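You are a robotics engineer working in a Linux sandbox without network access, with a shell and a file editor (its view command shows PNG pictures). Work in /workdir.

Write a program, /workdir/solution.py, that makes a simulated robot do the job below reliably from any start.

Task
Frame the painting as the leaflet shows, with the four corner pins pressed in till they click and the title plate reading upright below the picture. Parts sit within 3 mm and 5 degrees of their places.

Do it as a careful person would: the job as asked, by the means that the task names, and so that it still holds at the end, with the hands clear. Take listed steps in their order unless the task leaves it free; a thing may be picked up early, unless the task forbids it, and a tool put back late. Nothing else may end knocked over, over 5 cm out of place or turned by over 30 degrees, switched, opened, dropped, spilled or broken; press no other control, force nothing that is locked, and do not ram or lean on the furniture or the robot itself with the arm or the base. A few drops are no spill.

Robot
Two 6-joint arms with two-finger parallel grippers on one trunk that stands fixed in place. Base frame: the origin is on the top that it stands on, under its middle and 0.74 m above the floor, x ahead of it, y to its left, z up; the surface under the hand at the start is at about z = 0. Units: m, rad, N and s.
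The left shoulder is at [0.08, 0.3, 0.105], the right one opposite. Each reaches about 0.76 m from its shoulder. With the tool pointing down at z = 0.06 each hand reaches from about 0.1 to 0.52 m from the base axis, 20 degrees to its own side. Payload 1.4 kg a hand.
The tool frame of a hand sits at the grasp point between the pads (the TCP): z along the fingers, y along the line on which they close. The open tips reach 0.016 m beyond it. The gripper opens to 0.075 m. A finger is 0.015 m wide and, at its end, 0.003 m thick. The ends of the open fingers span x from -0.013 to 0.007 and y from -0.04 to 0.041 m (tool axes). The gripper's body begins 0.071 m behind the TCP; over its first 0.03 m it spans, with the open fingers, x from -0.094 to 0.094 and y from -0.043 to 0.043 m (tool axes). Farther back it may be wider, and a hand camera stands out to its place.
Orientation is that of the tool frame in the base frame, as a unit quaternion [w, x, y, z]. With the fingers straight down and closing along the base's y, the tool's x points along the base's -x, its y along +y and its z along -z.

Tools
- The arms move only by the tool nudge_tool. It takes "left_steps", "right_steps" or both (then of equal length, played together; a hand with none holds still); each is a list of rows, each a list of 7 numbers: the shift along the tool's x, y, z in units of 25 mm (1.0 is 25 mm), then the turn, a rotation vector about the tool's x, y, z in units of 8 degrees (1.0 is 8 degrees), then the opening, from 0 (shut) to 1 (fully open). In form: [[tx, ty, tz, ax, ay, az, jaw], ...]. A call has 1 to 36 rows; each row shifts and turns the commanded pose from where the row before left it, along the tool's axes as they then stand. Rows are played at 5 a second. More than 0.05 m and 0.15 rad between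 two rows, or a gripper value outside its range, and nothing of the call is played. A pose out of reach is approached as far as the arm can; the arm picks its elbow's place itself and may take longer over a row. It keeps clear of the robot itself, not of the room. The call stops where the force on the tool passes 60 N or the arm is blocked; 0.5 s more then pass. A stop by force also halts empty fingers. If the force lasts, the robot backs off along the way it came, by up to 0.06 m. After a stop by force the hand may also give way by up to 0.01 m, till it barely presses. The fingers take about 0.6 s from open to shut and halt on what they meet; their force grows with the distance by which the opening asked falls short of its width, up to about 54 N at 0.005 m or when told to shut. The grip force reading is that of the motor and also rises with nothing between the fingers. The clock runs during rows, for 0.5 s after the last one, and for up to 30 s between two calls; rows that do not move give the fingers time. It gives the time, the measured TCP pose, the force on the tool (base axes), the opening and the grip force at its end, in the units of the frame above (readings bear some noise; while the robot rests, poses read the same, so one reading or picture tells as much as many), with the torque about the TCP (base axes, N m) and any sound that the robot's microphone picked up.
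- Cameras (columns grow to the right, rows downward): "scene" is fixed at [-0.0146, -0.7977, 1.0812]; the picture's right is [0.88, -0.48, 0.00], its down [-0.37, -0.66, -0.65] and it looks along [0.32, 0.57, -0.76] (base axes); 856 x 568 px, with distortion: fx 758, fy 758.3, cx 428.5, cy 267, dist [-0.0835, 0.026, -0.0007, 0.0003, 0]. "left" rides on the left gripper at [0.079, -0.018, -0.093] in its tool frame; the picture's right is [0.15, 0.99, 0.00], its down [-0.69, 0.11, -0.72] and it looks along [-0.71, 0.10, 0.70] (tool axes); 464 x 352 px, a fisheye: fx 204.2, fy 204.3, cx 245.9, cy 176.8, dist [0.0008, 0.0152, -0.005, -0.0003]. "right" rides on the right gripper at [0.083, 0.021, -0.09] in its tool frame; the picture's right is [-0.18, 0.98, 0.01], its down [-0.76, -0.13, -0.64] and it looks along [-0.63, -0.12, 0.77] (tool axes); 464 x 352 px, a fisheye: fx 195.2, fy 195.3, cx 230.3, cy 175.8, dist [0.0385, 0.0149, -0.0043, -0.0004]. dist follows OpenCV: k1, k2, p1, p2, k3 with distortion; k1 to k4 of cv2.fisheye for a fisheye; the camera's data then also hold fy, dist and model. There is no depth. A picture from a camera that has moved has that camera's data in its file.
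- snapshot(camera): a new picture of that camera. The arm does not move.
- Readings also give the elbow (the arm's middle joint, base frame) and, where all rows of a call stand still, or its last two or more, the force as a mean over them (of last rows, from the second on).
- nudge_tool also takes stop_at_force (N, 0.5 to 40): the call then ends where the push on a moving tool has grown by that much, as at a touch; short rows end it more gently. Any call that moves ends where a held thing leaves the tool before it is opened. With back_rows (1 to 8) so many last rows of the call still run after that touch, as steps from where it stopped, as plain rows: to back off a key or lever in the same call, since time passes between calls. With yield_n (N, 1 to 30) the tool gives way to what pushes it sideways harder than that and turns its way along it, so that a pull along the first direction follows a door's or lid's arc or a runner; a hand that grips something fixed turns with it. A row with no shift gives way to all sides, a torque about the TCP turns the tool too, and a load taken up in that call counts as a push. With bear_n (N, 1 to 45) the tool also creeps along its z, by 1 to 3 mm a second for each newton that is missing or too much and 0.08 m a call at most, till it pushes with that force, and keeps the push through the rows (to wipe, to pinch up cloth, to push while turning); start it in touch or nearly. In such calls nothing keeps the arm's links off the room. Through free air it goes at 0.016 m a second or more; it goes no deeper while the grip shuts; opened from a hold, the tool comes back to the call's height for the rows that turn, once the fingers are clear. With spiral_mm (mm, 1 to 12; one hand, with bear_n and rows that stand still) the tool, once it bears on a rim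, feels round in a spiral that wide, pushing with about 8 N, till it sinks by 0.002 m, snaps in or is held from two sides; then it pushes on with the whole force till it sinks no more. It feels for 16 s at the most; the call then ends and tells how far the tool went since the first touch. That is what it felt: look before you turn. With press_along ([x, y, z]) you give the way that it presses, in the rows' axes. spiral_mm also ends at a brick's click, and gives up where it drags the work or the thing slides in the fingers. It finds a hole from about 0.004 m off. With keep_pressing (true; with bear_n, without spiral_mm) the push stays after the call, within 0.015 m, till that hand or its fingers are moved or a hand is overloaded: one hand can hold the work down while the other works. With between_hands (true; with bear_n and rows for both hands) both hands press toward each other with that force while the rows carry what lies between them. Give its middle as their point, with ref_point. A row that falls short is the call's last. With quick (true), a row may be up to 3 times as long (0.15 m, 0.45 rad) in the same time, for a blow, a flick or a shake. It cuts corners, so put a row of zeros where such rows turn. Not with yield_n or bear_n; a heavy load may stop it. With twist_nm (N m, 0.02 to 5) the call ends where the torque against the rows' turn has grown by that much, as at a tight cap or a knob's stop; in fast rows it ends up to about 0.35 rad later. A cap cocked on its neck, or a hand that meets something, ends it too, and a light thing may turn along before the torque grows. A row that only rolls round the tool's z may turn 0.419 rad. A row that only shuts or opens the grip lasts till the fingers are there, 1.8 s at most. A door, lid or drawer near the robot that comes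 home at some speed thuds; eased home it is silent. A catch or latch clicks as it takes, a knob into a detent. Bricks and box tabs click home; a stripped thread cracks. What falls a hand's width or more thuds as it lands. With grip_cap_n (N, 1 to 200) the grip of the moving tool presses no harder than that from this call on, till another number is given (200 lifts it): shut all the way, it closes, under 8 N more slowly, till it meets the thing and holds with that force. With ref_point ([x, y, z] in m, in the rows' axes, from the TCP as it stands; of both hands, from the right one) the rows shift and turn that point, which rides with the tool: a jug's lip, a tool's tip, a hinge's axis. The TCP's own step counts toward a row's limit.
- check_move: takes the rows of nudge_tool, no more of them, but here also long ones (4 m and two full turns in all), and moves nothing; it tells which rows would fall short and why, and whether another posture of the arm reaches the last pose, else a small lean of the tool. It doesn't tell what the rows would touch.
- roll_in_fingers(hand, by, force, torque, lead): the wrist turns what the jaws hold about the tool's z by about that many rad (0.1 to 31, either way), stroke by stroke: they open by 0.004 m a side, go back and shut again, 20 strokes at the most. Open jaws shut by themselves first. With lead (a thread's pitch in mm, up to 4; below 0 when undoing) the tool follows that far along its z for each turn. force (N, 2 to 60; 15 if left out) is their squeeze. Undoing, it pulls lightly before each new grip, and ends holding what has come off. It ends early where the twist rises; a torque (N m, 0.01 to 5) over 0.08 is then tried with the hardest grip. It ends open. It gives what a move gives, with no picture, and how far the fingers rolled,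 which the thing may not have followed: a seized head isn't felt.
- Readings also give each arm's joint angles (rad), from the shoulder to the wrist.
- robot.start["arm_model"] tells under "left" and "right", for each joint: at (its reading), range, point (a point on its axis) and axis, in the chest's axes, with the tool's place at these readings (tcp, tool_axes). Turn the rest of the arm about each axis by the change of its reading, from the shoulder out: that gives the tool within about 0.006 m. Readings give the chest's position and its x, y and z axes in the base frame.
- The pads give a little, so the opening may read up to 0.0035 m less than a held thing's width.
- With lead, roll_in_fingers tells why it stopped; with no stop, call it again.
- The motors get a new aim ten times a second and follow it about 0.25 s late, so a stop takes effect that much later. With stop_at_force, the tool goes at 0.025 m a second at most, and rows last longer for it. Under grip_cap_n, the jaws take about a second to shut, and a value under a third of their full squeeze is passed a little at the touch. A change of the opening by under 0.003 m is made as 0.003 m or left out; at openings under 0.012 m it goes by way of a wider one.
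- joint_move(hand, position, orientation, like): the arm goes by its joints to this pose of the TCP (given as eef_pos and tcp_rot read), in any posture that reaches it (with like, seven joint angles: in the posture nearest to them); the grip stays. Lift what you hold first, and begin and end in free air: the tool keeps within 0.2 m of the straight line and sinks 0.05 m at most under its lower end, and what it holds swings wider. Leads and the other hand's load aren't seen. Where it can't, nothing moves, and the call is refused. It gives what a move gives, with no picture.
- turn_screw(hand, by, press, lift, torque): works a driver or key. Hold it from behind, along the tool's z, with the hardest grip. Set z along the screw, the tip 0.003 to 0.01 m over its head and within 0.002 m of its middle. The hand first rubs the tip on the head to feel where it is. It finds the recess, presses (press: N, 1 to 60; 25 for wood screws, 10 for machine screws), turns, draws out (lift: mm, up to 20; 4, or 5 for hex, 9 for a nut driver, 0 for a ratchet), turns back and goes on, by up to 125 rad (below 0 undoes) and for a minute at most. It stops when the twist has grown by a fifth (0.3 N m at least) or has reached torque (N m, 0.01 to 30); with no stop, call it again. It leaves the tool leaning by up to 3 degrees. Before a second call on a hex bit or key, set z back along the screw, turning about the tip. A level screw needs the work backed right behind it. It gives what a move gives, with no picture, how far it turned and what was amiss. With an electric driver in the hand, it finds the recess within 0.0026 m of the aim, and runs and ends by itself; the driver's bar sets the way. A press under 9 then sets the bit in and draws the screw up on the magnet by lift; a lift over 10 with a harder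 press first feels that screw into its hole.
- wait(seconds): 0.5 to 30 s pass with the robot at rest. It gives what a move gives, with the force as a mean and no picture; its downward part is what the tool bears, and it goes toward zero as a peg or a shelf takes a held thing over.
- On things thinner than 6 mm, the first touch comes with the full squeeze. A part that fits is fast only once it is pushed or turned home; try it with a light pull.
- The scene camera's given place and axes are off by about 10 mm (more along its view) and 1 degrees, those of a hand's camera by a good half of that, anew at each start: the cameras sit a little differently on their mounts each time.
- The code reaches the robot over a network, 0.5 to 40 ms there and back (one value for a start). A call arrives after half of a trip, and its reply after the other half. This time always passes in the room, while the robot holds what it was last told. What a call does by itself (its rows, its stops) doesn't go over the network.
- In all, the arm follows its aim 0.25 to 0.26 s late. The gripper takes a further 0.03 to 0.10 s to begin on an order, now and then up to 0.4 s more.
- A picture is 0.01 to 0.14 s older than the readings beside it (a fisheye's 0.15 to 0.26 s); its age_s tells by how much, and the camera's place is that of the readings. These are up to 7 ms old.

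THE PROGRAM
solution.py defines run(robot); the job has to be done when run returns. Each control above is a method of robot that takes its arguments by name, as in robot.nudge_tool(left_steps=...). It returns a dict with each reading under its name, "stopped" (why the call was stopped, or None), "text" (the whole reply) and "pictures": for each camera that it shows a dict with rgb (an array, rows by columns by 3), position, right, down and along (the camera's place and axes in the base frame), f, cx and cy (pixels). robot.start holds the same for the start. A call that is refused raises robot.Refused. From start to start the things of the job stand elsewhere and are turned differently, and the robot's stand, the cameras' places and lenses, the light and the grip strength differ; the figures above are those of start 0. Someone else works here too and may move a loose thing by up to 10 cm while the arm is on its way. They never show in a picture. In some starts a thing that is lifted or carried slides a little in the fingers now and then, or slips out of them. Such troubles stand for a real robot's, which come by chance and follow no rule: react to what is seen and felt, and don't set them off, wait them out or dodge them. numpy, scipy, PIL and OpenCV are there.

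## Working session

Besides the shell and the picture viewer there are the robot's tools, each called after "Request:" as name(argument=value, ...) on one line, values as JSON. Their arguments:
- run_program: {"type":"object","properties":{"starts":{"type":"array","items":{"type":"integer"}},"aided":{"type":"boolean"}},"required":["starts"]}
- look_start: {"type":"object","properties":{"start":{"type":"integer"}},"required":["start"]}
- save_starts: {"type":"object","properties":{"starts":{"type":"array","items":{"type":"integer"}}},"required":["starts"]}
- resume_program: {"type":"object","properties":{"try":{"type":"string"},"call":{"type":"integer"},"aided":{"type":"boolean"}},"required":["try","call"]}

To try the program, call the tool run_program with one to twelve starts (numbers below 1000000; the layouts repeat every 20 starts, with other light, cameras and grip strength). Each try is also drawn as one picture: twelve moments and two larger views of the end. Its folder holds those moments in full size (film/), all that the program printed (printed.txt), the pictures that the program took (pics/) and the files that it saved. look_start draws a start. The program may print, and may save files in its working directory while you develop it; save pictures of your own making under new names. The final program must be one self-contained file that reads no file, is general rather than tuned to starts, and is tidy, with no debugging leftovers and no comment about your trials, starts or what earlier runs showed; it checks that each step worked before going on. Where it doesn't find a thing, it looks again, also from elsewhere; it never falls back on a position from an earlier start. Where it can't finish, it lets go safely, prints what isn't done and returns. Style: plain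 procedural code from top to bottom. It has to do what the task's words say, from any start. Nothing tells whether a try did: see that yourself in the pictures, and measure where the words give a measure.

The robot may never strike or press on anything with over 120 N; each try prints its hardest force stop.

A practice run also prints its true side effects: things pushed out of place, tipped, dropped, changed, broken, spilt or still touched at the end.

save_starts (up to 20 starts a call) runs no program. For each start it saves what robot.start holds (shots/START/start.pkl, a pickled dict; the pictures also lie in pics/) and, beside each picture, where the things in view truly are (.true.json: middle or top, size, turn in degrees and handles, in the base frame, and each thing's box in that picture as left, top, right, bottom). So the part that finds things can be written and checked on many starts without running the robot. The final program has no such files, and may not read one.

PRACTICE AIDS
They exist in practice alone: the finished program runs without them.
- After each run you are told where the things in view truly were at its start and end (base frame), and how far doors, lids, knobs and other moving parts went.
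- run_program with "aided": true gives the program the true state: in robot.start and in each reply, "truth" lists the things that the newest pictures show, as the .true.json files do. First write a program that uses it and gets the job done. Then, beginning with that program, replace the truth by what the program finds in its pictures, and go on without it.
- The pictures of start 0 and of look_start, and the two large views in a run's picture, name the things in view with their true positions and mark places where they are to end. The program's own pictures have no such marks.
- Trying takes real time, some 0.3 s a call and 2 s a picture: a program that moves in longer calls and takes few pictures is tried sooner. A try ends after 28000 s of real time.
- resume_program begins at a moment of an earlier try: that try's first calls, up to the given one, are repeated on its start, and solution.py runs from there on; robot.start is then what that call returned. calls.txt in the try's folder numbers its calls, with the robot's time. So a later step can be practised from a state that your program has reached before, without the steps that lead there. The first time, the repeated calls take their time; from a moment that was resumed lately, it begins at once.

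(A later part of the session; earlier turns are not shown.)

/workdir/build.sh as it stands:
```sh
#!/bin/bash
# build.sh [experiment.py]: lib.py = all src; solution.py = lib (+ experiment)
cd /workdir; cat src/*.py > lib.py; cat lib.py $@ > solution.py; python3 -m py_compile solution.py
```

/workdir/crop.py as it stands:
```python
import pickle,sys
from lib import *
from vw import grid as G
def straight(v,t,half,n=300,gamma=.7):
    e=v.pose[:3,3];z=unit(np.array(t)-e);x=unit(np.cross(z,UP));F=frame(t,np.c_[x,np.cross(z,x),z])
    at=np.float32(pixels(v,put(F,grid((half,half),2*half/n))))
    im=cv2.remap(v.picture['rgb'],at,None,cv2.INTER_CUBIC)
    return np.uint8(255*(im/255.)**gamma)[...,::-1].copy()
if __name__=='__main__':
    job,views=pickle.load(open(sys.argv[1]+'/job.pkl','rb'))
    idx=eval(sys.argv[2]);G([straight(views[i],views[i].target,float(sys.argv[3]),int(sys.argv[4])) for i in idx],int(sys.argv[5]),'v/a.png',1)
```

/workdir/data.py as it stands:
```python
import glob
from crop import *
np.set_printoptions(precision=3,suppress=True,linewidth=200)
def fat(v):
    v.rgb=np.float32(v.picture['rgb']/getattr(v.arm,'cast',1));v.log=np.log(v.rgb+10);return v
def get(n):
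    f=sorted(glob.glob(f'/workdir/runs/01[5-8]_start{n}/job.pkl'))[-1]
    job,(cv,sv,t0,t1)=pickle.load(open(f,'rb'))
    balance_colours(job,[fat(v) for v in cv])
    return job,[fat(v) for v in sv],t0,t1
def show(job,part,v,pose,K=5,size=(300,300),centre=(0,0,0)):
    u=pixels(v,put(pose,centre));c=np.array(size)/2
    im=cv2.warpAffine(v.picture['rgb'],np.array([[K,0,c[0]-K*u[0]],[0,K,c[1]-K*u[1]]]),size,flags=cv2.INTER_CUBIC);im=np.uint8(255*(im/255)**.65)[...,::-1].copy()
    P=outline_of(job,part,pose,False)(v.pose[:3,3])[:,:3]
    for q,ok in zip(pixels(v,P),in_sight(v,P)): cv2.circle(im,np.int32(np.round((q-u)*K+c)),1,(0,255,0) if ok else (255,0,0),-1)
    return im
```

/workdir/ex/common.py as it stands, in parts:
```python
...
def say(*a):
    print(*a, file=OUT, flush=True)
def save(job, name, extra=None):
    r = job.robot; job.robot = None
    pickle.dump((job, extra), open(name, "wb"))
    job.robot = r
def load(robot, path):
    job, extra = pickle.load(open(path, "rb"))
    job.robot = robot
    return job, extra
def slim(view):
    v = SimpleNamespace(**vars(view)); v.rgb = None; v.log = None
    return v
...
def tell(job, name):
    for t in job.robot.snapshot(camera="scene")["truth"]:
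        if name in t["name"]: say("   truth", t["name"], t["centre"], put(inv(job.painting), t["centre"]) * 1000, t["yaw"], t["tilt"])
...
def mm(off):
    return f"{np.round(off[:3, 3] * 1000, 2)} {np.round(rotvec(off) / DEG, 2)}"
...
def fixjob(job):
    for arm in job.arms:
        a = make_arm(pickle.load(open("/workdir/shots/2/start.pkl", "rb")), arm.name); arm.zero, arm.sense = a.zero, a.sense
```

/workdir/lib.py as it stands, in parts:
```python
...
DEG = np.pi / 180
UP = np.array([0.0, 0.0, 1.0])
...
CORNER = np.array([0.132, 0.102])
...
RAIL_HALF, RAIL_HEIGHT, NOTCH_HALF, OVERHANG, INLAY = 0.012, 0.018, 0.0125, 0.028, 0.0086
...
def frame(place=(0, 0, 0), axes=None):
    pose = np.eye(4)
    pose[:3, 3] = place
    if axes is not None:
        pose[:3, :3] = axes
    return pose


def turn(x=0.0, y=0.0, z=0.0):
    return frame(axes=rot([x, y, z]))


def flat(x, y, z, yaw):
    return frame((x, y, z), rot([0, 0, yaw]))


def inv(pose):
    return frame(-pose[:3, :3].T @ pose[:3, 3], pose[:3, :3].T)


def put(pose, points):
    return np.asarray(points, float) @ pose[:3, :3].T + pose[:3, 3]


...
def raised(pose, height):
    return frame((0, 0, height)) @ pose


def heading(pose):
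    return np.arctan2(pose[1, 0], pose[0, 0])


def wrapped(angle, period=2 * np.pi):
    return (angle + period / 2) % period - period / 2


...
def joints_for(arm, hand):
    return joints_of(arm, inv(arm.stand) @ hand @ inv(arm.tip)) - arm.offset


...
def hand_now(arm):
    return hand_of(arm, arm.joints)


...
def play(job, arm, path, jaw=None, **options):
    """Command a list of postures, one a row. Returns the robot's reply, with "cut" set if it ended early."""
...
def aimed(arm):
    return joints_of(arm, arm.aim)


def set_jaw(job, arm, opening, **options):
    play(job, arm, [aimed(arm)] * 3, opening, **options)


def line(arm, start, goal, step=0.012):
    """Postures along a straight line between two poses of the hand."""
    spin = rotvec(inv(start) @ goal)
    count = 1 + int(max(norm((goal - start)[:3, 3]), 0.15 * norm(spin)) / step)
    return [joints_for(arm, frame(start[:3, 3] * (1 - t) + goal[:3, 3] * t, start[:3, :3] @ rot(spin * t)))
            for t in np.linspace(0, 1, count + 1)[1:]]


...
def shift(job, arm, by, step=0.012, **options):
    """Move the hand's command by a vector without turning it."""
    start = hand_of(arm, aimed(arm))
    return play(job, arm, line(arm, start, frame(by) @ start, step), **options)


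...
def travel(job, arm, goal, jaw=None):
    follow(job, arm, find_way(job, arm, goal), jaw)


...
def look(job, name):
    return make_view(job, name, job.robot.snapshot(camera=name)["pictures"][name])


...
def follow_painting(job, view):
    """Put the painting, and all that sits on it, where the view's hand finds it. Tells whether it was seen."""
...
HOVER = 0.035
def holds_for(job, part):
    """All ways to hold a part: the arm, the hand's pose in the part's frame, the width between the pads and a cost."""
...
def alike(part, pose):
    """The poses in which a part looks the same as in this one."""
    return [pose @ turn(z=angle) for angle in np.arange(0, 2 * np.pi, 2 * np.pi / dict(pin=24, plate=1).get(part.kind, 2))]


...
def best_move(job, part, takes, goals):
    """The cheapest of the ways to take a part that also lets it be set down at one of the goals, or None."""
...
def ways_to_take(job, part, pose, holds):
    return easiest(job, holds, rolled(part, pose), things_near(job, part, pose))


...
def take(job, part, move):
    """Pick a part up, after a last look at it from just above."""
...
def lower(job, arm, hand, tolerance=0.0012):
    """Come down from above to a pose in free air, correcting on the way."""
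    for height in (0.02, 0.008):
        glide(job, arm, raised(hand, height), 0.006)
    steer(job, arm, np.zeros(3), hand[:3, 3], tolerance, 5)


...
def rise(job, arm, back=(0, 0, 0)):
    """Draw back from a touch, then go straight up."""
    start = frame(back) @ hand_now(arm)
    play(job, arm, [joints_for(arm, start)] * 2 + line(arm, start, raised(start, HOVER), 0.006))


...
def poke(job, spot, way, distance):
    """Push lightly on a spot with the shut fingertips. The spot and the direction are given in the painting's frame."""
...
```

View /workdir/v/a.png

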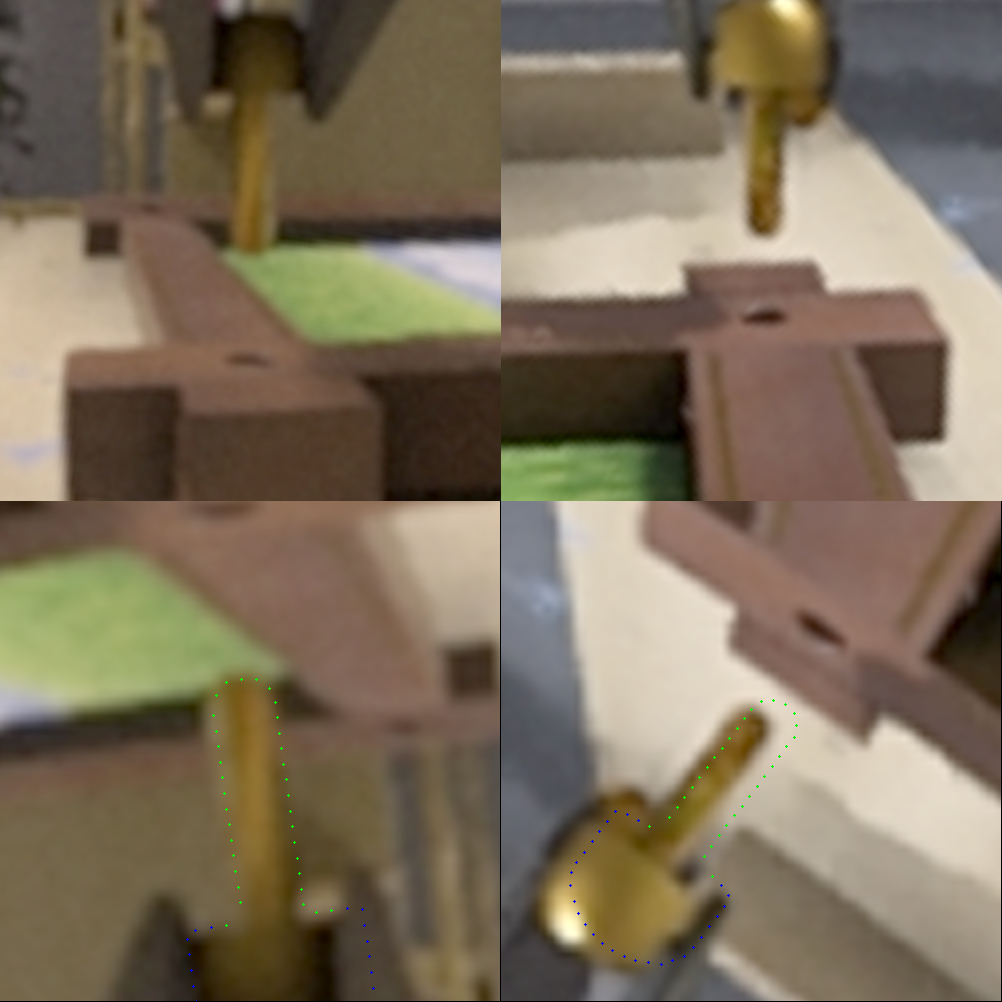

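```bash
cd /workdir; cat > ex/pin2.py <<'E'

def main(robot):
    job, (move, _) = load(robot, "/workdir/runs/030_start2/job.pkl"); s = job.scale
    arm = move.hold.arm; part = arm.held
    def where(): return mm(inv(job.painting) @ hand_now(arm) @ part.grip)
    say(where())
    vs = []
    down = (-UP @ arm.aim[:3, :3]).tolist()
    r = play(job, arm, [aimed(arm)] * 10, bear_n=8, spiral_mm=6, press_along=down)
    say(r["text"]); say(list(r)); say(where())
    vs += [look(job, "left"), look(job, "right")]
    tell(job, "")
    save(job, "job.pkl", (move, [slim(v) for v in vs]))
E
./build.sh ex/common.py ex/pin2.py; ls runs | tail -3
```

```text
028_start2
029_start2
030_start2
```

Request:
resume_program(try="030_start2", call=390, aided=true)

```text
start 2: the program ran to its end; ended at 678 s after 4 calls; force stops 0; side effects: frame side rail1 is still touched; frame pin0 is still touched; picture: runs/031_start2/film.png
truly, at the start (base frame, m): drilled frame rail middle [0.421, 0.276, 0.012], turned 174.0 degrees; long frame rail middle [0.412, 0.228, 0.012], turned 170.0 degrees; short frame rail middle [0.232, -0.174, 0.012], turned -9.0 degrees; short frame rail middle [0.365, -0.277, 0.012], turned 175.0 degrees; title plate middle [0.316, 0.34, 0.011], turned -10.0 degrees; corner pin middle [0.22, -0.387, 0.011], turned 140.0 degrees; corner pin middle [0.42, -0.403, 0.011], turned -23.0 degrees; corner pin middle [0.445, -0.323, 0.011], turned 137.0 degrees; corner pin middle [0.235, -0.348, 0.011], turned 42.0 degrees; framing board middle [0.392, -0.001, 0.015], turned -96.0 degrees; mounted painting middle [0.392, -0.001, 0.009], turned -96.0 degrees; framing leaflet middle [0.66, -0.031, 0.122], turned -96.0 degrees
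truly, at the end (base frame, m): drilled frame rail middle [0.306, -0.004, 0.02], turned 82.0 degrees; long frame rail middle [0.494, -0.03, 0.02], turned 82.0 degrees; short frame rail middle [0.419, 0.112, 0.026], turned -8.0 degrees; short frame rail middle [0.382, -0.138, 0.02], turned 172.0 degrees; title plate middle [0.317, 0.341, 0.011], turned -10.0 degrees; corner pin middle [0.287, -0.124, 0.028], turned -87.0 degrees; corner pin middle [0.394, -0.396, 0.011], turned -113.0 degrees; corner pin middle [0.444, -0.327, 0.011], turned -133.0 degrees; corner pin middle [0.222, -0.354, 0.011], turned 131.0 degrees; framing board middle [0.393, 0.0, 0.015], turned -96.0 degrees; mounted painting middle [0.403, -0.005, 0.009], turned -98.0 degrees; framing leaflet middle [0.66, -0.031, 0.122], turned -96.0 degrees
```

```bash
cd /workdir; R=$(ls -d runs/* | tail -1); cat $R/out.txt; tail -5 $R/calls.txt
```

```text
[121.65 -93.99  48.9 ] [0.76 0.3  0.14]
time_s: 677.5
left_eef_pos: [0.3094, -0.0599, 0.117]
left_tcp_rot: [0.096, 0.658, 0.557, -0.499]
left_wrist_force: [-1.7, 0.6, 0.4]
left_mean force: [-6.34, 3.2, -1.44]
left_moment: [0.03, -0.04, 0.02]
left_opening: 0.0745
left_gripper_force: 0.1
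left_joint angles: [0.672, 0.7, 0.0, 1.117, 1.335, 0.506, -1.073]
left_elbow: [0.2091, 0.1819, 0.307]
right_eef_pos: [0.2897, -0.1336, 0.0394]
right_tcp_rot: [0.377, -0.6, 0.629, 0.321]
right_wrist_force: [0.3, -1.9, 1.5]
right_mean force: [-0.59, -0.55, 7.28]
right_moment: [-0.01, 0.09, -0.05]
right_opening: 0.0143
right_gripper_force: 57.0
right_joint angles: [0.213, -0.175, 0.0, 2.562, 0.271, 0.613, -1.056]
right_elbow: [0.035, -0.305, 0.3651]
right joints allow a turn about the tool's z of: [3.316, -0.873]
the right tool went since the first touch: [-0.003, -0.0128, -0.0178]
chest position: [0.0001, -0.0001, 0.1049]
chest axes: [[1.0, 0.0, 0.0], [0.0, 1.0, 0.0], [0.0, 0.0, 1.0]]
stopped in row 10 (right hand): it sank and bears again, or is held from two sides; the commanded pose is now the measured one
['stopped', 'text', 'time_s', 'left_eef_pos', 'left_tcp_rot', 'left_wrist_force', 'left_mean force', 'left_moment', 'left_opening', 'left_gripper_force', 'left_joint angles', 'left_elbow', 'right_eef_pos', 'right_tcp_rot', 'right_wrist_force', 'right_mean force', 'right_moment', 'right_opening', 'right_gripper_force', 'right_joint angles', 'right_elbow', "right joints allow a turn about the tool's z of", 'the right tool went since the first touch', 'chest position', 'chest axes', 'stopped in row 10 (right hand)', 'truth', 'pictures', 'cut']
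[131.27 -95.46  18.56] [2.7  4.96 2.32]
   truth drilled frame rail [0.306, -0.004, 0.02] [ 11.3838 -96.5021   6.4184] 82.0 0
   truth long frame rail [0.494, -0.03, 0.02] [ 7.4159 93.2458  6.4184] 82.0 0
   truth short frame rail [0.419, 0.112, 0.026] [-120.9823   -3.2057   12.4184] -8.0 30
   truth short frame rail [0.382, -0.138, 0.02] [131.7244  -0.3244   6.4184] 172.0 0
   truth title plate [0.317, 0.341, 0.011] [-331.0351 -140.0371   -2.5816] -10.0 0
   truth corner pin [0.287, -0.124, 0.028] [132.8786 -96.3435  14.4184] -87.0 7
   truth corner pin [0.394, -0.396, 0.011] [384.6051  52.2053  -2.5816] -113.0 90
   truth corner pin [0.444, -0.327, 0.011] [308.5845  90.7004  -2.5816] -133.0 90
   truth corner pin [0.222, -0.354, 0.011] [ 370.2504 -124.2655   -2.5816] 131.0 90
   truth framing board [0.393, 0.0, 0.015] [ -6.2838 -11.221    1.4184] -96.0 0
   truth mounted painting [0.403, -0.005, 0.009] [-2.923  -0.5577 -4.5816] -98.0 0
   truth framing leaflet [0.66, -0.031, 0.122] [-17.7704 257.327  108.4184] -96.0 0
390 667.0 s snapshot
391 677.5 s nudge_tool
392 677.5 s snapshot
393 677.5 s snapshot
394 677.5 s snapshot
```

```bash
cd /workdir; cat > t28.py <<'E'
from data import *
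job,(move,vs)=pickle.load(open('runs/031_start2/job.pkl','rb')); vs=[fat(v) for v in vs]
arm=move.hold.arm; part=arm.held; s=job.scale
pose=hand_now(arm)@part.grip
tip=put(pose,(0,0,0))
ims=[straight(v,tip,.035,400) for v in vs]
f=sorted(glob.glob('runs/031_start2/film/*'));print(f)
G(ims+[cv2.imread(x) for x in f[-2:]],2,'v/a.png',1)
E
python3 t28.py; grep -n "rail" runs/030_start2/*.txt | head
```

```text
['runs/031_start2/film/00_548s.png', 'runs/031_start2/film/01_548s.png', 'runs/031_start2/film/02_580s.png', 'runs/031_start2/film/03_580s.png', 'runs/031_start2/film/04_614s.png', 'runs/031_start2/film/05_614s.png', 'runs/031_start2/film/06_654s.png', 'runs/031_start2/film/07_654s.png', 'runs/031_start2/film/08_678s.png', 'runs/031_start2/film/09_678s.png', 'runs/031_start2/film/10_678s.png', 'runs/031_start2/film/11_678s.png']
```

View /workdir/v/a.png

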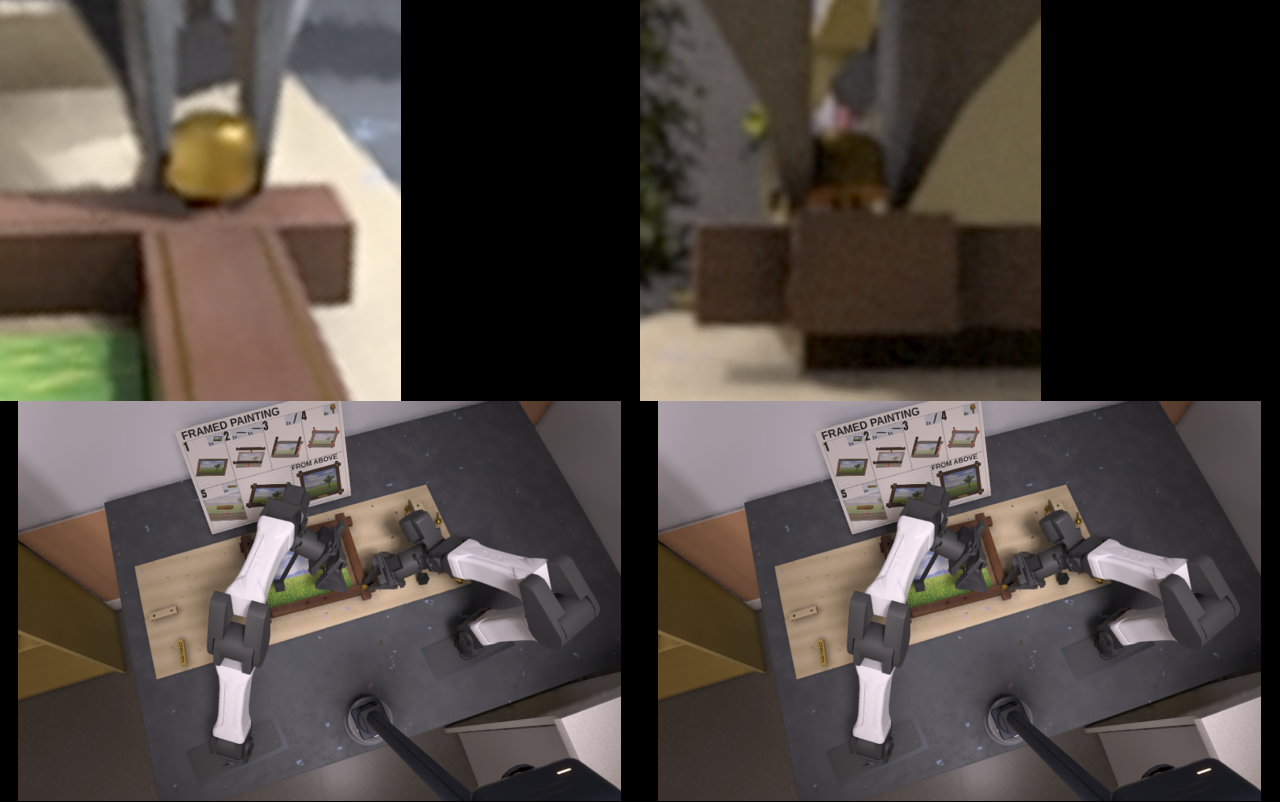

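```bash
cd /workdir; cat > ex/tr.py <<'E'

def main(robot):
    for t in robot.snapshot(camera="scene")["truth"]:
        if "rail" in t["name"] or "paint" in t["name"]: say(t)
E
./build.sh ex/common.py ex/tr.py; cat runs/023_start2/out.txt; cat ex/rail3.py
```

```text
True [ 2.9   8.3  -0.21] [ 0.    0.   -1.77]
placed long 0.7 [array([-0.2,  1. , -0.2]), array([-0.2, -0.3,  0.2])]
placed long 0.63 [array([-1.9, -0.3, -1.2]), array([-1.9,  0.3,  1.2])]
placed short 0.72 [array([ 1.8, -4.4,  7.3]), array([ 0.4, -4.4,  7.9])]
  poke right [ 0.09  0.15 -0.98] [0.49 0.85 0.17] [ 0.8 -2.8 -0.6]
y long 0.64 [array([-0.3, -0.4,  0.3]), array([-0.3,  0.9, -0.5])]
y long 0.69 [array([ 0.2, -0.7, -1.2]), array([ 0.2, -0.7,  0.4])]
y short 0.62 [array([ 1.8,  0. , -1.5]), array([ 0.6, -0. , -0.1])]
  poke right [-0.17 -0.04 -0.98] [-0.95 -0.25  0.17] [ 4.5 -1.  -2.2]
x long 0.7 [array([-0.5,  2.1, -0.7]), array([-0.5,  0.7,  0.3])]
x long 0.64 [array([-3.4, -0.4, -1.3]), array([-3.5, -0.4,  0.3])]
x short 0.63 [array([-0.1,  0.6, -1.3]), array([-0.2,  0.5, -0.4])]

def survey(job, arm, parts, tag):
    s = job.scale
    pts = np.vstack([job.painting[:3, 3], put(job.painting, grid(MOUNT * s + 0.02, 0.04).reshape(-1, 3))])
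    v = go_and_look(job, arm, pts, 0.18, height=0.06); anchor(job, v)
    for p in parts:
        pose, sc = locate(job, p, [v], p.pose, p.pose, (2, 2, 0.1, 0.05, 0.05, 1), 8)
        say(tag, p.kind, round(sc, 2), v.agree, [((put(inv(job.painting), put(pose, (k * p.span * s, 0, 0))) - put(inv(job.painting), put(p.pose, (k * p.span * s, 0, 0))))[:2] * 1000).round(2) for k in (-1, 1)])
    return v
def main(robot):
    job, (move, log) = load(robot, "/workdir/runs/021_start2/job.pkl")
    part = max(job.parts[:2], key=lambda p: p.pose[1, 3]); s = job.scale
    seat = job.painting @ flat(0, -CORNER[1] * s, 0, 0)
    move = best_move(job, part, ways_to_take(job, part, part.pose, holds_for(job, part)), alike(part, seat))
    arm = move.hold.arm; take(job, part, move)
    hand = move.goal @ inv(part.grip)
    def at(x, y, z): return frame(job.painting[:3, :3] @ (x, y, z) / 1000) @ hand
    def rep(): say(mm(inv(seat) @ hand_now(arm) @ inv(hand) @ seat), arm.force)
    travel(job, arm, joints_for(arm, raised(hand, HOVER)))
    for p in ((0, -3, 15), (0, -3, 5), (0, -3, 1), (0, -3, 0.5), (0, 0, 0.5), (0, 2, 0.5), (0, 3, 0.5), (0, 4, 0.5), (0, 4, 0.5)):
        glide(job, arm, at(*p)); rep()
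    tell(job, "drilled"); tell(job, "paint")
    set_jaw(job, arm, 0.045); rep(); arm.held = part.grip = None; part.pose = move.goal
    glide(job, arm, raised(hand, HOVER))
    v = survey(job, arm, job.parts[:2], "a")
    part = max(job.parts[2:4], key=lambda p: p.pose[0, 3])
    seat = job.painting @ flat(CORNER[0] * s, 0, 0, np.pi / 2)
    move = best_move(job, part, ways_to_take(job, part, part.pose, holds_for(job, part)), alike(part, seat))
    arm = move.hold.arm; take(job, part, move)
    travel(job, arm, joints_for(arm, raised(move.goal @ inv(part.grip), HOVER)))
    save(job, "job.pkl", (move, [slim(v)]))
```

Request:
resume_program(try="030_start2", call=390, aided=true)

```text
start 2: the program ran to its end; ended at 667 s after 1 calls; force stops 0; side effects: frame pin0 is still touched; picture: runs/032_start2/film.png
truly, at the start (base frame, m): drilled frame rail middle [0.421, 0.276, 0.012], turned 174.0 degrees; long frame rail middle [0.412, 0.228, 0.012], turned 170.0 degrees; short frame rail middle [0.232, -0.174, 0.012], turned -9.0 degrees; short frame rail middle [0.365, -0.277, 0.012], turned 175.0 degrees; title plate middle [0.316, 0.34, 0.011], turned -10.0 degrees; corner pin middle [0.22, -0.387, 0.011], turned 140.0 degrees; corner pin middle [0.42, -0.403, 0.011], turned -23.0 degrees; corner pin middle [0.445, -0.323, 0.011], turned 137.0 degrees; corner pin middle [0.235, -0.348, 0.011], turned 42.0 degrees; framing board middle [0.392, -0.001, 0.015], turned -96.0 degrees; mounted painting middle [0.392, -0.001, 0.009], turned -96.0 degrees; framing leaflet middle [0.66, -0.031, 0.122], turned -96.0 degrees
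truly, at the end (base frame, m): drilled frame rail middle [0.308, 0.005, 0.02], turned 81.0 degrees; long frame rail middle [0.496, -0.023, 0.02], turned 81.0 degrees; short frame rail middle [0.421, 0.114, 0.024], turned -9.0 degrees; short frame rail middle [0.384, -0.13, 0.02], turned 171.0 degrees; title plate middle [0.317, 0.34, 0.011], turned -10.0 degrees; corner pin middle [0.29, -0.113, 0.058], turned -94.0 degrees; corner pin middle [0.398, -0.397, 0.011], turned -113.0 degrees; corner pin middle [0.444, -0.328, 0.011], turned -133.0 degrees; corner pin middle [0.223, -0.353, 0.011], turned 131.0 degrees; framing board middle [0.393, -0.001, 0.015], turned -96.0 degrees; mounted painting middle [0.403, -0.005, 0.009], turned -98.0 degrees; framing leaflet middle [0.66, -0.031, 0.122], turned -96.0 degrees
```

```bash
cd /workdir; R=$(ls -d runs/* | tail -1); cat $R/out.txt; cat runs/024_start2/out.txt
```

```text
{'name': 'drilled frame rail', 'centre': [0.308, 0.005, 0.02], 'size': [0.298, 0.022, 0.017], 'yaw': 81.0, 'tilt': 0, 'foot_top_z': [0.012, 0.028]}
{'name': 'long frame rail', 'centre': [0.496, -0.023, 0.02], 'size': [0.298, 0.022, 0.017], 'yaw': 81.0, 'tilt': 0, 'foot_top_z': [0.012, 0.028]}
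{'name': 'short frame rail', 'centre': [0.421, 0.114, 0.024], 'size': [0.242, 0.022, 0.017], 'yaw': -9.0, 'tilt': 21, 'foot_top_z': [0.012, 0.036]}
{'name': 'short frame rail', 'centre': [0.384, -0.13, 0.02], 'size': [0.242, 0.022, 0.017], 'yaw': 171.0, 'tilt': 0, 'foot_top_z': [0.012, 0.028]}
{'name': 'mounted painting', 'centre': [0.403, -0.005, 0.009], 'size': [0.264, 0.209, 0.012], 'yaw': -98.0, 'tilt': 0, 'foot_top_z': [0.003, 0.015]}
take short score 0.86 shift [-2.5152  4.022  -2.9827]
  miss [ 0.8249  4.2191 -1.4494] [ 1.1 -8.  -0.2]
  miss [ 0.7753 -0.2705  0.3204] [ 1.5 -7.8  0.5]
  miss [ 0.0939 -2.6062  3.327 ] [ 0.2 -0.2 -0.2]
  opening 0.0215 0.022217734063403792 [-0.1309 -2.8053  3.1111]
  opening 0.0215 [ 0.4  2.1 -2.4]
True [ 0.61  9.07 -1.5 ] [ 0.    0.   -1.62]
placed long 0.64 [array([-0.3,  1.2,  0.3]), array([-0.3,  1.3, -1.9])]
placed long 0.76 [array([-0.6, -1.6, -0.3]), array([-0.6, -1.4, -1.1])]
placed short 0.67 [array([ 0.3, -0.1, -2. ]), array([-1. , -0.1, -0. ])]
placed short 0.75 [array([ 0.1, -0.1,  3.2]), array([ 0.4, -0.1,  5.4])]
  poke left [-0.24  0.24 -0.94] [-0.66  0.66  0.34] [-2.5 -3.5 -0.3]
y long 0.77 [array([-0.4,  1.3, -0.8]), array([-0.4,  1.7, -1.6])]
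y long 0.84 [array([ 1. , -0.8,  0.9]), array([ 1. , -1.2, -1.6])]
y short 0.7 [array([ 0.7,  0.8, -1.4]), array([ 0.7,  0.8, -1.3])]
y short 0.82 [array([-1.2, -0. ,  3.5]), array([-0.3, -0. ,  5.1])]
  poke left [ 0.17 -0.   -0.98] [ 0.98 -0.    0.17] [-4.1 -0.7 -1.2]
x long 0.71 [array([ 4.4,  1.7, -0.4]), array([ 4.4,  0.5, -1.4])]
x long 0.79 [array([ 2.9, -0.8, -0.9]), array([ 2.9, -1.2,  0.4])]
x short 0.72 [array([ 3.9, -1.1, -1.7]), array([ 4.2, -1.1, -0.5])]
x short 0.79 [array([1.1, 0.1, 3.5]), array([2.1, 0.1, 4.1])]
(array([ 0.1726, -0.4848,  0.0099]), array([ 0.8576, -0.5142, -0.0115]), np.float64(0.8977421506002103))
(array([ 0.3932, -0.4009,  0.012 ]), array([-0.9217,  0.3859,  0.0398]), np.float64(0.8911903802898249))
(array([ 0.2205, -0.3574,  0.0122]), array([-0.7631, -0.637 ,  0.1094]), np.float64(0.8818620001638056))
(array([ 0.4505, -0.3356,  0.0133]), array([ 0.7563, -0.6499,  0.0745]), np.float64(0.8757134262742775))
```

```bash
cd /workdir
cat >> ex/common.py <<'E'
def truth(job, tag, names=("rail",)):
    T = job.robot.snapshot(camera="scene").get("truth")
    if T is None: return
    p = [t for t in T if "paint" in t["name"]]
    if not p: return
    P = flat(*p[0]["centre"][:2], p[0]["foot_top_z"][1] - .0036, heading(job.painting))
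    out = []
    for t in T:
        c = put(inv(P), t["centre"]) * 1000
        if any(n in t["name"] for n in names) and abs(c[0]) < 160 and abs(c[1]) < 130:
            c[:2] -= np.where(abs(c[:2]) > 60, np.sign(c[:2]) * CORNER * job.scale * 1000, 0)
            out.append(f"{t['name'][:5]} {c.round(0)} y{wrapped(t['yaw'] - p[0]['yaw'], 90):.0f} t{t['tilt']}")
    say("   T", tag, "paint", ((P - job.painting)[:3, 3] * 1000).round(0), " | ".join(out))
E
cat > ex/rail6.py <<'E'

def cage(job, part, move):
    s = job.scale; arm = move.hold.arm; P = job.painting[:3, :3]
    goal = inv(job.painting) @ move.goal
    follow_painting(job, look(job, arm.name)); P = job.painting[:3, :3]
    out = np.sign(goal[0, 3])
    nominal = job.painting @ goal @ inv(part.grip)
    def rep(tag): say(tag, (P.T @ (hand_now(arm) - nominal)[:3, 3] * 1000).round(1), arm.opening, arm.joints.round(2)); truth(job, tag)
    lower(job, arm, frame(P @ (out * .005, -.005, RAIL_HEIGHT * s + .002)) @ nominal); rep("lowered")
    set_jaw(job, arm, arm.opening + .0035); rep("loose")
    shift(job, arm, P @ (0, 0, -.009), .003); rep("down")
    x = (P.T @ (hand_now(arm) - nominal)[:3, 3])[0]
    shift(job, arm, P @ (-out * .006 - x, 0, 0), .001); rep("in")
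    shift(job, arm, P @ (out * .010, 0, 0), .001); rep("back")
    part.pose, part.grip, arm.held, part.seat = job.painting @ frame((0, -.005, .009)) @ goal, None, None, goal
    set_jaw(job, arm, arm.opening + .01); rise(job, arm); rep("up")
    poke(job, (goal[0, 3], -(CORNER[1] + OVERHANG) * s - .005, .012), (0, 1, 0), .006); rep("poked")
def main(robot):
    job, (move, _) = load(robot, "/workdir/runs/022_start2/job.pkl"); s = job.scale; fixjob(job); job.board = job.painting
    for p in job.parts: p.seat = None
    for p in job.parts[:2]: p.seat = flat(0, np.sign(put(inv(job.painting), p.pose[:3, 3])[1]) * CORNER[1] * s, 0, 0)
    cage(job, move.hold.arm.held, move)
    part = [p for p in job.parts[2:4] if p.seat is None][0]
    seat = job.painting @ flat(-CORNER[0] * s, 0, 0, np.pi / 2)
    move = best_move(job, part, ways_to_take(job, part, part.pose, holds_for(job, part)), alike(part, seat))
    arm = move.hold.arm; take(job, part, move); say(move.hold.hand)
    travel(job, arm, joints_for(arm, raised(move.goal @ inv(part.grip), HOVER + .01)))
    cage(job, part, move)
    save(job, "job.pkl")
E
./build.sh ex/common.py ex/rail6.py
```

```text
(no output)
```

Request:
resume_program(try="022_start2", call=143, aided=true)

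```text
start 2: the program ran to its end; ended at 337 s after 64 calls; force stops 0; side effects: none; picture: runs/033_start2/film.png
truly, at the start (base frame, m): drilled frame rail middle [0.421, 0.276, 0.012], turned 174.0 degrees; long frame rail middle [0.412, 0.228, 0.012], turned 170.0 degrees; short frame rail middle [0.232, -0.174, 0.012], turned -9.0 degrees; short frame rail middle [0.365, -0.277, 0.012], turned 175.0 degrees; title plate middle [0.316, 0.34, 0.011], turned -10.0 degrees; corner pin middle [0.22, -0.387, 0.011], turned 140.0 degrees; corner pin middle [0.42, -0.403, 0.011], turned -23.0 degrees; corner pin middle [0.445, -0.323, 0.011], turned 137.0 degrees; corner pin middle [0.235, -0.348, 0.011], turned 42.0 degrees; framing board middle [0.392, -0.001, 0.015], turned -96.0 degrees; mounted painting middle [0.392, -0.001, 0.009], turned -96.0 degrees; framing leaflet middle [0.66, -0.031, 0.122], turned -96.0 degrees
truly, at the end (base frame, m): drilled frame rail middle [0.307, 0.007, 0.02], turned 82.0 degrees; long frame rail middle [0.495, -0.017, 0.02], turned 82.0 degrees; short frame rail middle [0.418, 0.115, 0.031], turned -8.0 degrees; short frame rail middle [0.387, -0.125, 0.031], turned 173.0 degrees; title plate middle [0.317, 0.34, 0.011], turned -10.0 degrees; corner pin middle [0.17, -0.48, 0.008], turned -118.0 degrees; corner pin middle [0.4, -0.399, 0.011], turned -113.0 degrees; corner pin middle [0.443, -0.328, 0.011], turned -133.0 degrees; corner pin middle [0.224, -0.352, 0.011], turned 131.0 degrees; mounted painting middle [0.401, -0.005, 0.009], turned -98.0 degrees; framing board middle [0.393, -0.001, 0.015], turned -96.0 degrees; framing leaflet middle [0.66, -0.031, 0.122], turned -96.0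 degrees
```

```bash
cd /workdir; R=$(ls -d runs/* | tail -1); cat $R/out.txt; tail -1 $R/calls.txt
```

```text
lowered [ 4.8 -4.9 20.3] 0.0215 [ 0.44  0.44  1.32 -1.83 -0.05 -0.51]
   T lowered paint [-2.  0. -2.] drill [ 1. -0.  9.] y0 t0 | long  [-1.  0.  9.] y0 t0 | short [ 4. -4. 30.] y1 t3
loose [ 4.5 -5.  19.9] 0.0245 [ 0.44  0.44  1.32 -1.83 -0.05 -0.51]
   T loose paint [-2.  0. -2.] drill [ 1. -0.  9.] y0 t0 | long  [-1.  0.  9.] y0 t0 | short [ 3. -4. 21.] y1 t29
down [ 3.1 -3.8 13.3] 0.0245 [ 0.44  0.44  1.34 -1.86 -0.05 -0.52]
   T down paint [-2.  0. -2.] drill [ 1. -0.  9.] y0 t0 | long  [-1.  0.  9.] y0 t0 | short [ 1. -3. 22.] y1 t60
in [-5.7 -2.6 10.8] 0.0245 [ 0.46  0.47  1.32 -1.86 -0.05 -0.53]
   T in paint [-2.  0. -2.] drill [ 1. -0.  9.] y0 t0 | long  [-1.  0.  9.] y0 t0 | short [-2. -3. 20.] y1 t90
back [ 3.3 -3.6  9.4] 0.0245 [ 0.44  0.46  1.34 -1.87 -0.05 -0.53]
   T back paint [-2.  0. -2.] drill [ 1. -0.  9.] y0 t0 | long  [-1.  0.  9.] y0 t0 | short [-2. -3. 20.] y1 t90
up [ 5.1 -1.8 41.8] 0.0345 [ 0.44  0.43  1.24 -1.75 -0.05 -0.52]
   T up paint [-2.  0. -2.] drill [ 1. -0.  9.] y0 t0 | long  [-1.  0.  9.] y0 t0 | short [-2. -3. 20.] y1 t90
  poke right [ 0.09  0.15 -0.98] [0.49 0.85 0.17] [-0.5 -0.2 -0.4]
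poked [  -0.3 -130.9   40.1] 0.0 [ 1.    0.07  1.76 -1.77 -0.15  1.56]
   T poked paint [-2.  0. -1.] drill [ 1. -0.  9.] y0 t0 | long  [-1.  0.  9.] y0 t0 | short [-1.  1. 20.] y1 t90
take short score 0.86 shift [-1.7032  2.138  -1.5337]
  opening 0.0215 0.022217734063403792 [-0.6244  0.037  -0.8262]
  opening 0.0215 [-0.2 -0.9 -3.2]
[[-0.891   0.      0.454  -0.0231]
 [ 0.      1.      0.      0.    ]
 [-0.454   0.     -0.891   0.0083]
 [ 0.      0.      0.      1.    ]]
lowered [-4.4 -4.5 20.4] 0.0215 [-0.52  0.18  1.71 -2.31  0.17  0.38]
   T lowered paint [-2. -2. -0.] drill [ 1. -0.  9.] y0 t0 | long  [-1.  0.  9.] y0 t0 | short [-6. -6. 32.] y0 t1 | short [-1.  2. 20.] y1 t90
loose [-3.3 -4.5 19.6] 0.0255 [-0.52  0.18  1.71 -2.32  0.17  0.38]
   T loose paint [-2. -2. -0.] drill [ 1. -0.  9.] y0 t0 | long  [-1.  0.  9.] y0 t0 | short [-3. -6. 22.] y0 t35 | short [-1.  2. 20.] y1 t90
down [-4.  -4.2 10.7] 0.0255 [-0.51  0.19  1.74 -2.36  0.17  0.37]
   T down paint [-2. -2. -0.] drill [ 1. -0.  9.] y0 t0 | long  [-1.  0.  9.] y0 t0 | short [-1. -5. 20.] y-1 t90 | short [-1.  2. 20.] y1 t90
in [ 7.3 -3.3 10.8] 0.0255 [-0.54  0.2   1.72 -2.36  0.17  0.38]
   T in paint [-2. -2. -0.] drill [ 1. -0.  9.] y0 t0 | long  [-1.  0.  9.] y0 t0 | short [ 1. -5. 20.] y0 t90 | short [-1.  2. 20.] y1 t90
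back [-3.2 -4.4  9. ] 0.0255 [-0.52  0.19  1.74 -2.36  0.17  0.37]
   T back paint [-2. -2. -0.] drill [ 1. -0.  9.] y0 t0 | long  [-1.  0.  9.] y0 t0 | short [ 1. -5. 20.] y0 t90 | short [-1.  2. 20.] y1 t90
up [-2.9 -2.2 42.8] 0.0355 [-0.51  0.16  1.64 -2.23  0.17  0.37]
   T up paint [-2. -2. -0.] drill [ 1. -0.  9.] y0 t0 | long  [-1.  0.  9.] y0 t0 | short [ 1. -5. 20.] y0 t90 | short [-1.  2. 20.] y1 t90
  poke left [-0.24  0.24 -0.94] [-0.66  0.66  0.34] [ 0.6 -0.4  0.6]
poked [   4.2 -108.1   40.5] 0.0 [-0.98  0.06  1.83 -1.85  0.36 -1.48]
   T poked paint [ 1.  0. -1.] drill [ 2. -0.  9.] y0 t0 | long  [-2.  0.  9.] y0 t0 | short [ 1. -1. 20.] y0 t90 | short [-1.  4. 20.] y1 t90
207 337.3 s snapshot
```

```bash
cd /workdir
python3 - <<'E'
s=open('ex/rail6.py').read()
a=s.index('    lower(job, arm, frame(P'); b=s.index('    part.pose, part.grip, arm.held')
s=s[:a]+'''    def at(x, h, roll): return job.painting @ frame(goal[:3, 3] + (out * x, -.005, h)) @ turn(y=-out * roll * DEG) @ frame(axes=goal[:3, :3]) @ inv(part.grip)
    H = RAIL_HEIGHT * s
    lower(job, arm, at(.008, H - .0012, 12)); rep("lowered")
    lag = aimed(arm) - arm.joints
    stops = [hand_now(arm), at(.001, H - .003, 12), at(-.006, H - .0065, 12)]
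    play(job, arm, [j + lag for a, b in zip(stops, stops[1:]) for j in line(arm, a, b, .001)]); rep("in")
    stops = [stops[-1], at(-.006, H / 2 + .0005, 0), at(.004, H / 2 + .0005, 0)]
    play(job, arm, [j + lag for a, b in zip(stops, stops[1:]) for j in line(arm, a, b, .002)]); rep("back")
'''+s[b:]
s=s.replace('(P.T @ (hand_now(arm) - nominal)[:3, 3] * 1000).round(1), arm.opening, arm.joints.round(2))','(P.T @ (hand_now(arm) @ grip - nominal @ grip)[:3, 3] * 1000).round(1), arm.force)').replace("    out = np.sign","    grip = part.grip; out = np.sign")
open('ex/rail6.py','w').write(s)
E
./build.sh ex/common.py ex/rail6.py
```

```text
(no output)
```

Request:
resume_program(try="022_start2", call=143, aided=true)

```text
start 2: the program ran to its end; ended at 341 s after 56 calls; force stops 0; side effects: none; picture: runs/034_start2/film.png
truly, at the start (base frame, m): drilled frame rail middle [0.421, 0.276, 0.012], turned 174.0 degrees; long frame rail middle [0.412, 0.228, 0.012], turned 170.0 degrees; short frame rail middle [0.232, -0.174, 0.012], turned -9.0 degrees; short frame rail middle [0.365, -0.277, 0.012], turned 175.0 degrees; title plate middle [0.316, 0.34, 0.011], turned -10.0 degrees; corner pin middle [0.22, -0.387, 0.011], turned 140.0 degrees; corner pin middle [0.42, -0.403, 0.011], turned -23.0 degrees; corner pin middle [0.445, -0.323, 0.011], turned 137.0 degrees; corner pin middle [0.235, -0.348, 0.011], turned 42.0 degrees; framing board middle [0.392, -0.001, 0.015], turned -96.0 degrees; mounted painting middle [0.392, -0.001, 0.009], turned -96.0 degrees; framing leaflet middle [0.66, -0.031, 0.122], turned -96.0 degrees
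truly, at the end (base frame, m): drilled frame rail middle [0.307, 0.007, 0.02], turned 83.0 degrees; long frame rail middle [0.495, -0.017, 0.02], turned 83.0 degrees; short frame rail middle [0.418, 0.125, 0.026], turned -7.0 degrees; short frame rail middle [0.386, -0.125, 0.024], turned 173.0 degrees; title plate middle [0.317, 0.34, 0.011], turned -10.0 degrees; corner pin middle [0.17, -0.48, 0.008], turned -118.0 degrees; corner pin middle [0.398, -0.398, 0.011], turned -113.0 degrees; corner pin middle [0.443, -0.328, 0.011], turned -133.0 degrees; corner pin middle [0.223, -0.353, 0.011], turned 131.0 degrees; mounted painting middle [0.401, -0.005, 0.009], turned -98.0 degrees; framing board middle [0.393, -0.001, 0.015], turned -96.0 degrees; framing leaflet middle [0.66, -0.031, 0.122], turned -96.0 degrees
```

```bash
cd /workdir; R=$(ls -d runs/* | tail -1); cat $R/out.txt; tail -1 $R/calls.txt
```

```text
lowered [ 8.9 -4.6 16.3] [-0.1 -1.1  2.1]
   T lowered paint [-2.  0. -2.] drill [ 1. -0.  9.] y0 t0 | long  [-1.  0. 10.] y0 t3 | short [ 7. -2. 26.] y1 t10
in [-2.1 -2.8 10. ] [-3.3 -5.6  2.9]
   T in paint [-2.  0. -2.] drill [ 1. -1.  9.] y0 t0 | long  [-2.  0.  9.] y0 t0 | short [-3. -0. 19.] y0 t10
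back [-1.4 -0.6  7.4] [2.9 4.2 3. ]
   T back paint [-2.  0. -2.] drill [ 1. -1.  9.] y0 t0 | long  [-2.  0.  9.] y0 t0 | short [-3. -0. 17.] y0 t3
up [ 1.  -1.8 39.1] [-0.1  1.3 -1.5]
   T up paint [-2.  0. -2.] drill [ 1. -1.  9.] y0 t0 | long  [-2.  0.  9.] y0 t0 | short [-2. -0. 13.] y1 t21
  poke right [ 0.09  0.15 -0.98] [0.49 0.85 0.17] [ 0.8 -0.2 -1.8]
poked [   3.3 -126.9   39.2] [ 1.   0.6 -2.9]
   T poked paint [-2. -0. -1.] drill [ 0. -0.  9.] y1 t0 | long  [-2.  1.  9.] y0 t0 | short [-1.  1. 13.] y1 t20
take short score 0.87 shift [-2.1527  2.6625 -2.0214]
  opening 0.0215 0.022217734063403792 [-0.1673 -0.2625  1.8887]
  opening 0.0215 [-0.4  1.9 -1.8]
[[-0.891   0.      0.454  -0.0231]
 [ 0.      1.      0.      0.    ]
 [-0.454   0.     -0.891   0.0083]
 [ 0.      0.      0.      1.    ]]
lowered [-8.1 -5.2 16.4] [-1.3  1.6  0.6]
   T lowered paint [-3. -3.  1.] drill [ 1. -0.  9.] y1 t0 | long  [-2.  1.  9.] y0 t0 | short [-10.  -2.  26.] y0 t12 | short [-1.  2. 13.] y1 t20
in [ 3.5 -4.8 10.3] [-3.8  3.1  0.6]
   T in paint [-3. -3.  1.] drill [ 1. -0.  9.] y1 t0 | long  [-1.  0.  9.] y1 t0 | short [ 2. -2. 20.] y1 t12 | short [-1.  2. 13.] y1 t20
back [-7.  -3.3  8.1] [ 3.7 -3.1 -0.5]
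   T back paint [-3. -3.  1.] drill [ 1. -0.  9.] y1 t0 | long  [-1.  0.  9.] y1 t0 | short [-9. -1. 17.] y1 t0 | short [-1.  2. 13.] y1 t20
up [-7.4 -1.7 43.1] [ 0.3  0.4 -3.1]
   T up paint [-3. -3.  1.] drill [ 1. -0.  9.] y1 t0 | long  [-1.  0.  9.] y1 t0 | short [-9. -1. 15.] y1 t30 | short [-1.  2. 13.] y1 t20
  poke left [-0.24  0.24 -0.94] [-0.66  0.66  0.34] [ 0.6 -0.5 -1.1]
poked [   8.9 -139.9   22.3] [ 1.6 -0.4 -2.1]
   T poked paint [ 1. -1.  0.] drill [ 2. -0.  9.] y1 t0 | long  [-2.  0.  9.] y1 t0 | short [-9. -2. 15.] y1 t30 | short [-1.  2. 13.] y1 t20
199 340.7 s snapshot
```

```bash
cd /workdir; sed -i 's/-\.005, h)/-.012, h)/; s/frame((0, -\.005, \.009))/frame((0, -.012, .009))/; s/\* s - \.005, \.012), (0, 1, 0), \.006)/* s - .012, .012), (0, 1, 0), .0125)/' ex/rail6.py; ./build.sh ex/common.py ex/rail6.py
```

```text
(no output)
```

Request:
resume_program(try="022_start2", call=143, aided=true)

```text
start 2: the program ran to its end; ended at 345 s after 59 calls; force stops 0; side effects: none; picture: runs/035_start2/film.png
truly, at the start (base frame, m): drilled frame rail middle [0.421, 0.276, 0.012], turned 174.0 degrees; long frame rail middle [0.412, 0.228, 0.012], turned 170.0 degrees; short frame rail middle [0.232, -0.174, 0.012], turned -9.0 degrees; short frame rail middle [0.365, -0.277, 0.012], turned 175.0 degrees; title plate middle [0.316, 0.34, 0.011], turned -10.0 degrees; corner pin middle [0.22, -0.387, 0.011], turned 140.0 degrees; corner pin middle [0.42, -0.403, 0.011], turned -23.0 degrees; corner pin middle [0.445, -0.323, 0.011], turned 137.0 degrees; corner pin middle [0.235, -0.348, 0.011], turned 42.0 degrees; framing board middle [0.392, -0.001, 0.015], turned -96.0 degrees; mounted painting middle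 [0.392, -0.001, 0.009], turned -96.0 degrees; framing leaflet middle [0.66, -0.031, 0.122], turned -96.0 degrees
truly, at the end (base frame, m): drilled frame rail middle [0.307, 0.009, 0.02], turned 82.0 degrees; long frame rail middle [0.496, -0.016, 0.02], turned 82.0 degrees; short frame rail middle [0.418, 0.118, 0.02], turned -8.0 degrees; short frame rail middle [0.385, -0.127, 0.024], turned 172.0 degrees; title plate middle [0.317, 0.34, 0.011], turned -10.0 degrees; corner pin middle [0.17, -0.48, 0.008], turned -118.0 degrees; corner pin middle [0.396, -0.397, 0.011], turned -113.0 degrees; corner pin middle [0.443, -0.328, 0.011], turned -133.0 degrees; corner pin middle [0.223, -0.353, 0.011], turned 131.0 degrees; mounted painting middle [0.401, -0.005, 0.009], turned -98.0 degrees; framing board middle [0.393, -0.001, 0.015], turned -96.0 degrees; framing leaflet middle [0.66, -0.031, 0.122], turned -96.0 degrees
```

```bash
cd /workdir; R=$(ls -d runs/* | tail -1); cat $R/out.txt; tail -1 $R/calls.txt
```

```text
lowered [  8.2 -12.1  16.4] [-2.7 -1.4  1.8]
   T lowered paint [-2.  0. -2.] drill [ 1. -0.  9.] y0 t0 | long  [-1.  0.  9.] y0 t0 | short [  7. -11.  25.] y0 t10
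in [  4.8 -13.7  14.4] [-3.  -3.8  8.8]
   T in paint [-2.  0. -2.] drill [ 1. -0.  9.] y0 t0 | long  [-1.  0.  9.] y0 t0 | short [  5. -11.  24.] y1 t13
back [  6.7 -12.1  14.4] [ 1.   1.3 19.9]
   T back paint [-2.  0. -2.] drill [ 1. -0.  9.] y0 t0 | long  [-1.  0.  9.] y0 t0 | short [  6. -11.  26.] y1 t0
up [  5.1 -12.5  39.3] [-0.3  0.2 -1.8]
   T up paint [-2.  0. -2.] drill [ 1. -0.  9.] y0 t0 | long  [-1.  0.  9.] y0 t0 | short [  4. -11.  21.] y1 t31
  poke right [ 0.09  0.15 -0.98] [0.49 0.85 0.17] [ 1.6 -0.4 -1.5]
poked [   4.9 -128.5   38.6] [ 0.9  1.  -1.9]
   T poked paint [-2.  0. -2.] drill [ 1. -0.  9.] y0 t0 | long  [-1.  0.  9.] y0 t0 | short [ 2.  0. 13.] y1 t21
take short score 0.87 shift [-2.2217  1.6346 -1.9974]
  opening 0.0215 0.022217734063403792 [ 0.4225  0.8408 -2.3117]
  opening 0.0215 [-0.2 -1.3 -3.3]
[[-0.891   0.      0.454  -0.0231]
 [ 0.      1.      0.      0.    ]
 [-0.454   0.     -0.891   0.0083]
 [ 0.      0.      0.      1.    ]]
lowered [ -8.8 -11.9  15.7] [-3.6  2.8  0.1]
   T lowered paint [-3. -2. -0.] drill [ 1. -0.  9.] y0 t0 | long  [-1.  0.  9.] y0 t0 | short [ -9. -10.  26.] y0 t11 | short [ 2.  1. 13.] y1 t20
in [  2.4 -11.9  10.3] [-3.8  4.6  0. ]
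   T in paint [-3. -2. -0.] drill [ 2. -0.  9.] y0 t0 | long  [2. 1. 9.] y0 t0 | short [  2. -10.  21.] y0 t12 | short [ 4.  0. 13.] y0 t20
back [ -1.9 -11.9   7.3] [ 3.7 -3.7  0.6]
   T back paint [-3. -2. -0.] drill [-1. -1.  9.] y0 t0 | long  [-2.  1.  9.] y0 t0 | short [ -3. -10.  19.] y0 t1 | short [ 1.  1. 13.] y0 t20
up [ -0.8 -10.1  42.7] [ 0.  -0.2 -3.5]
   T up paint [-3. -2. -0.] drill [-1. -1.  9.] y0 t0 | long  [-2.  1.  9.] y0 t0 | short [ -3. -10.  17.] y0 t0 | short [ 1.  1. 13.] y0 t20
  poke left [-0.24  0.24 -0.94] [-0.66  0.66  0.34] [-0.5 -0.4 -0.3]
poked [   9.8 -142.3   25.8] [ 1.6  0.5 -2.1]
   T poked paint [ 1. -1. -1.] drill [-0. -1.  9.] y0 t0 | long  [-3.  1.  9.] y0 t0 | short [-2. -1.  9.] y0 t0 | short [ 1.  2. 13.] y0 t20
202 344.5 s snapshot
```

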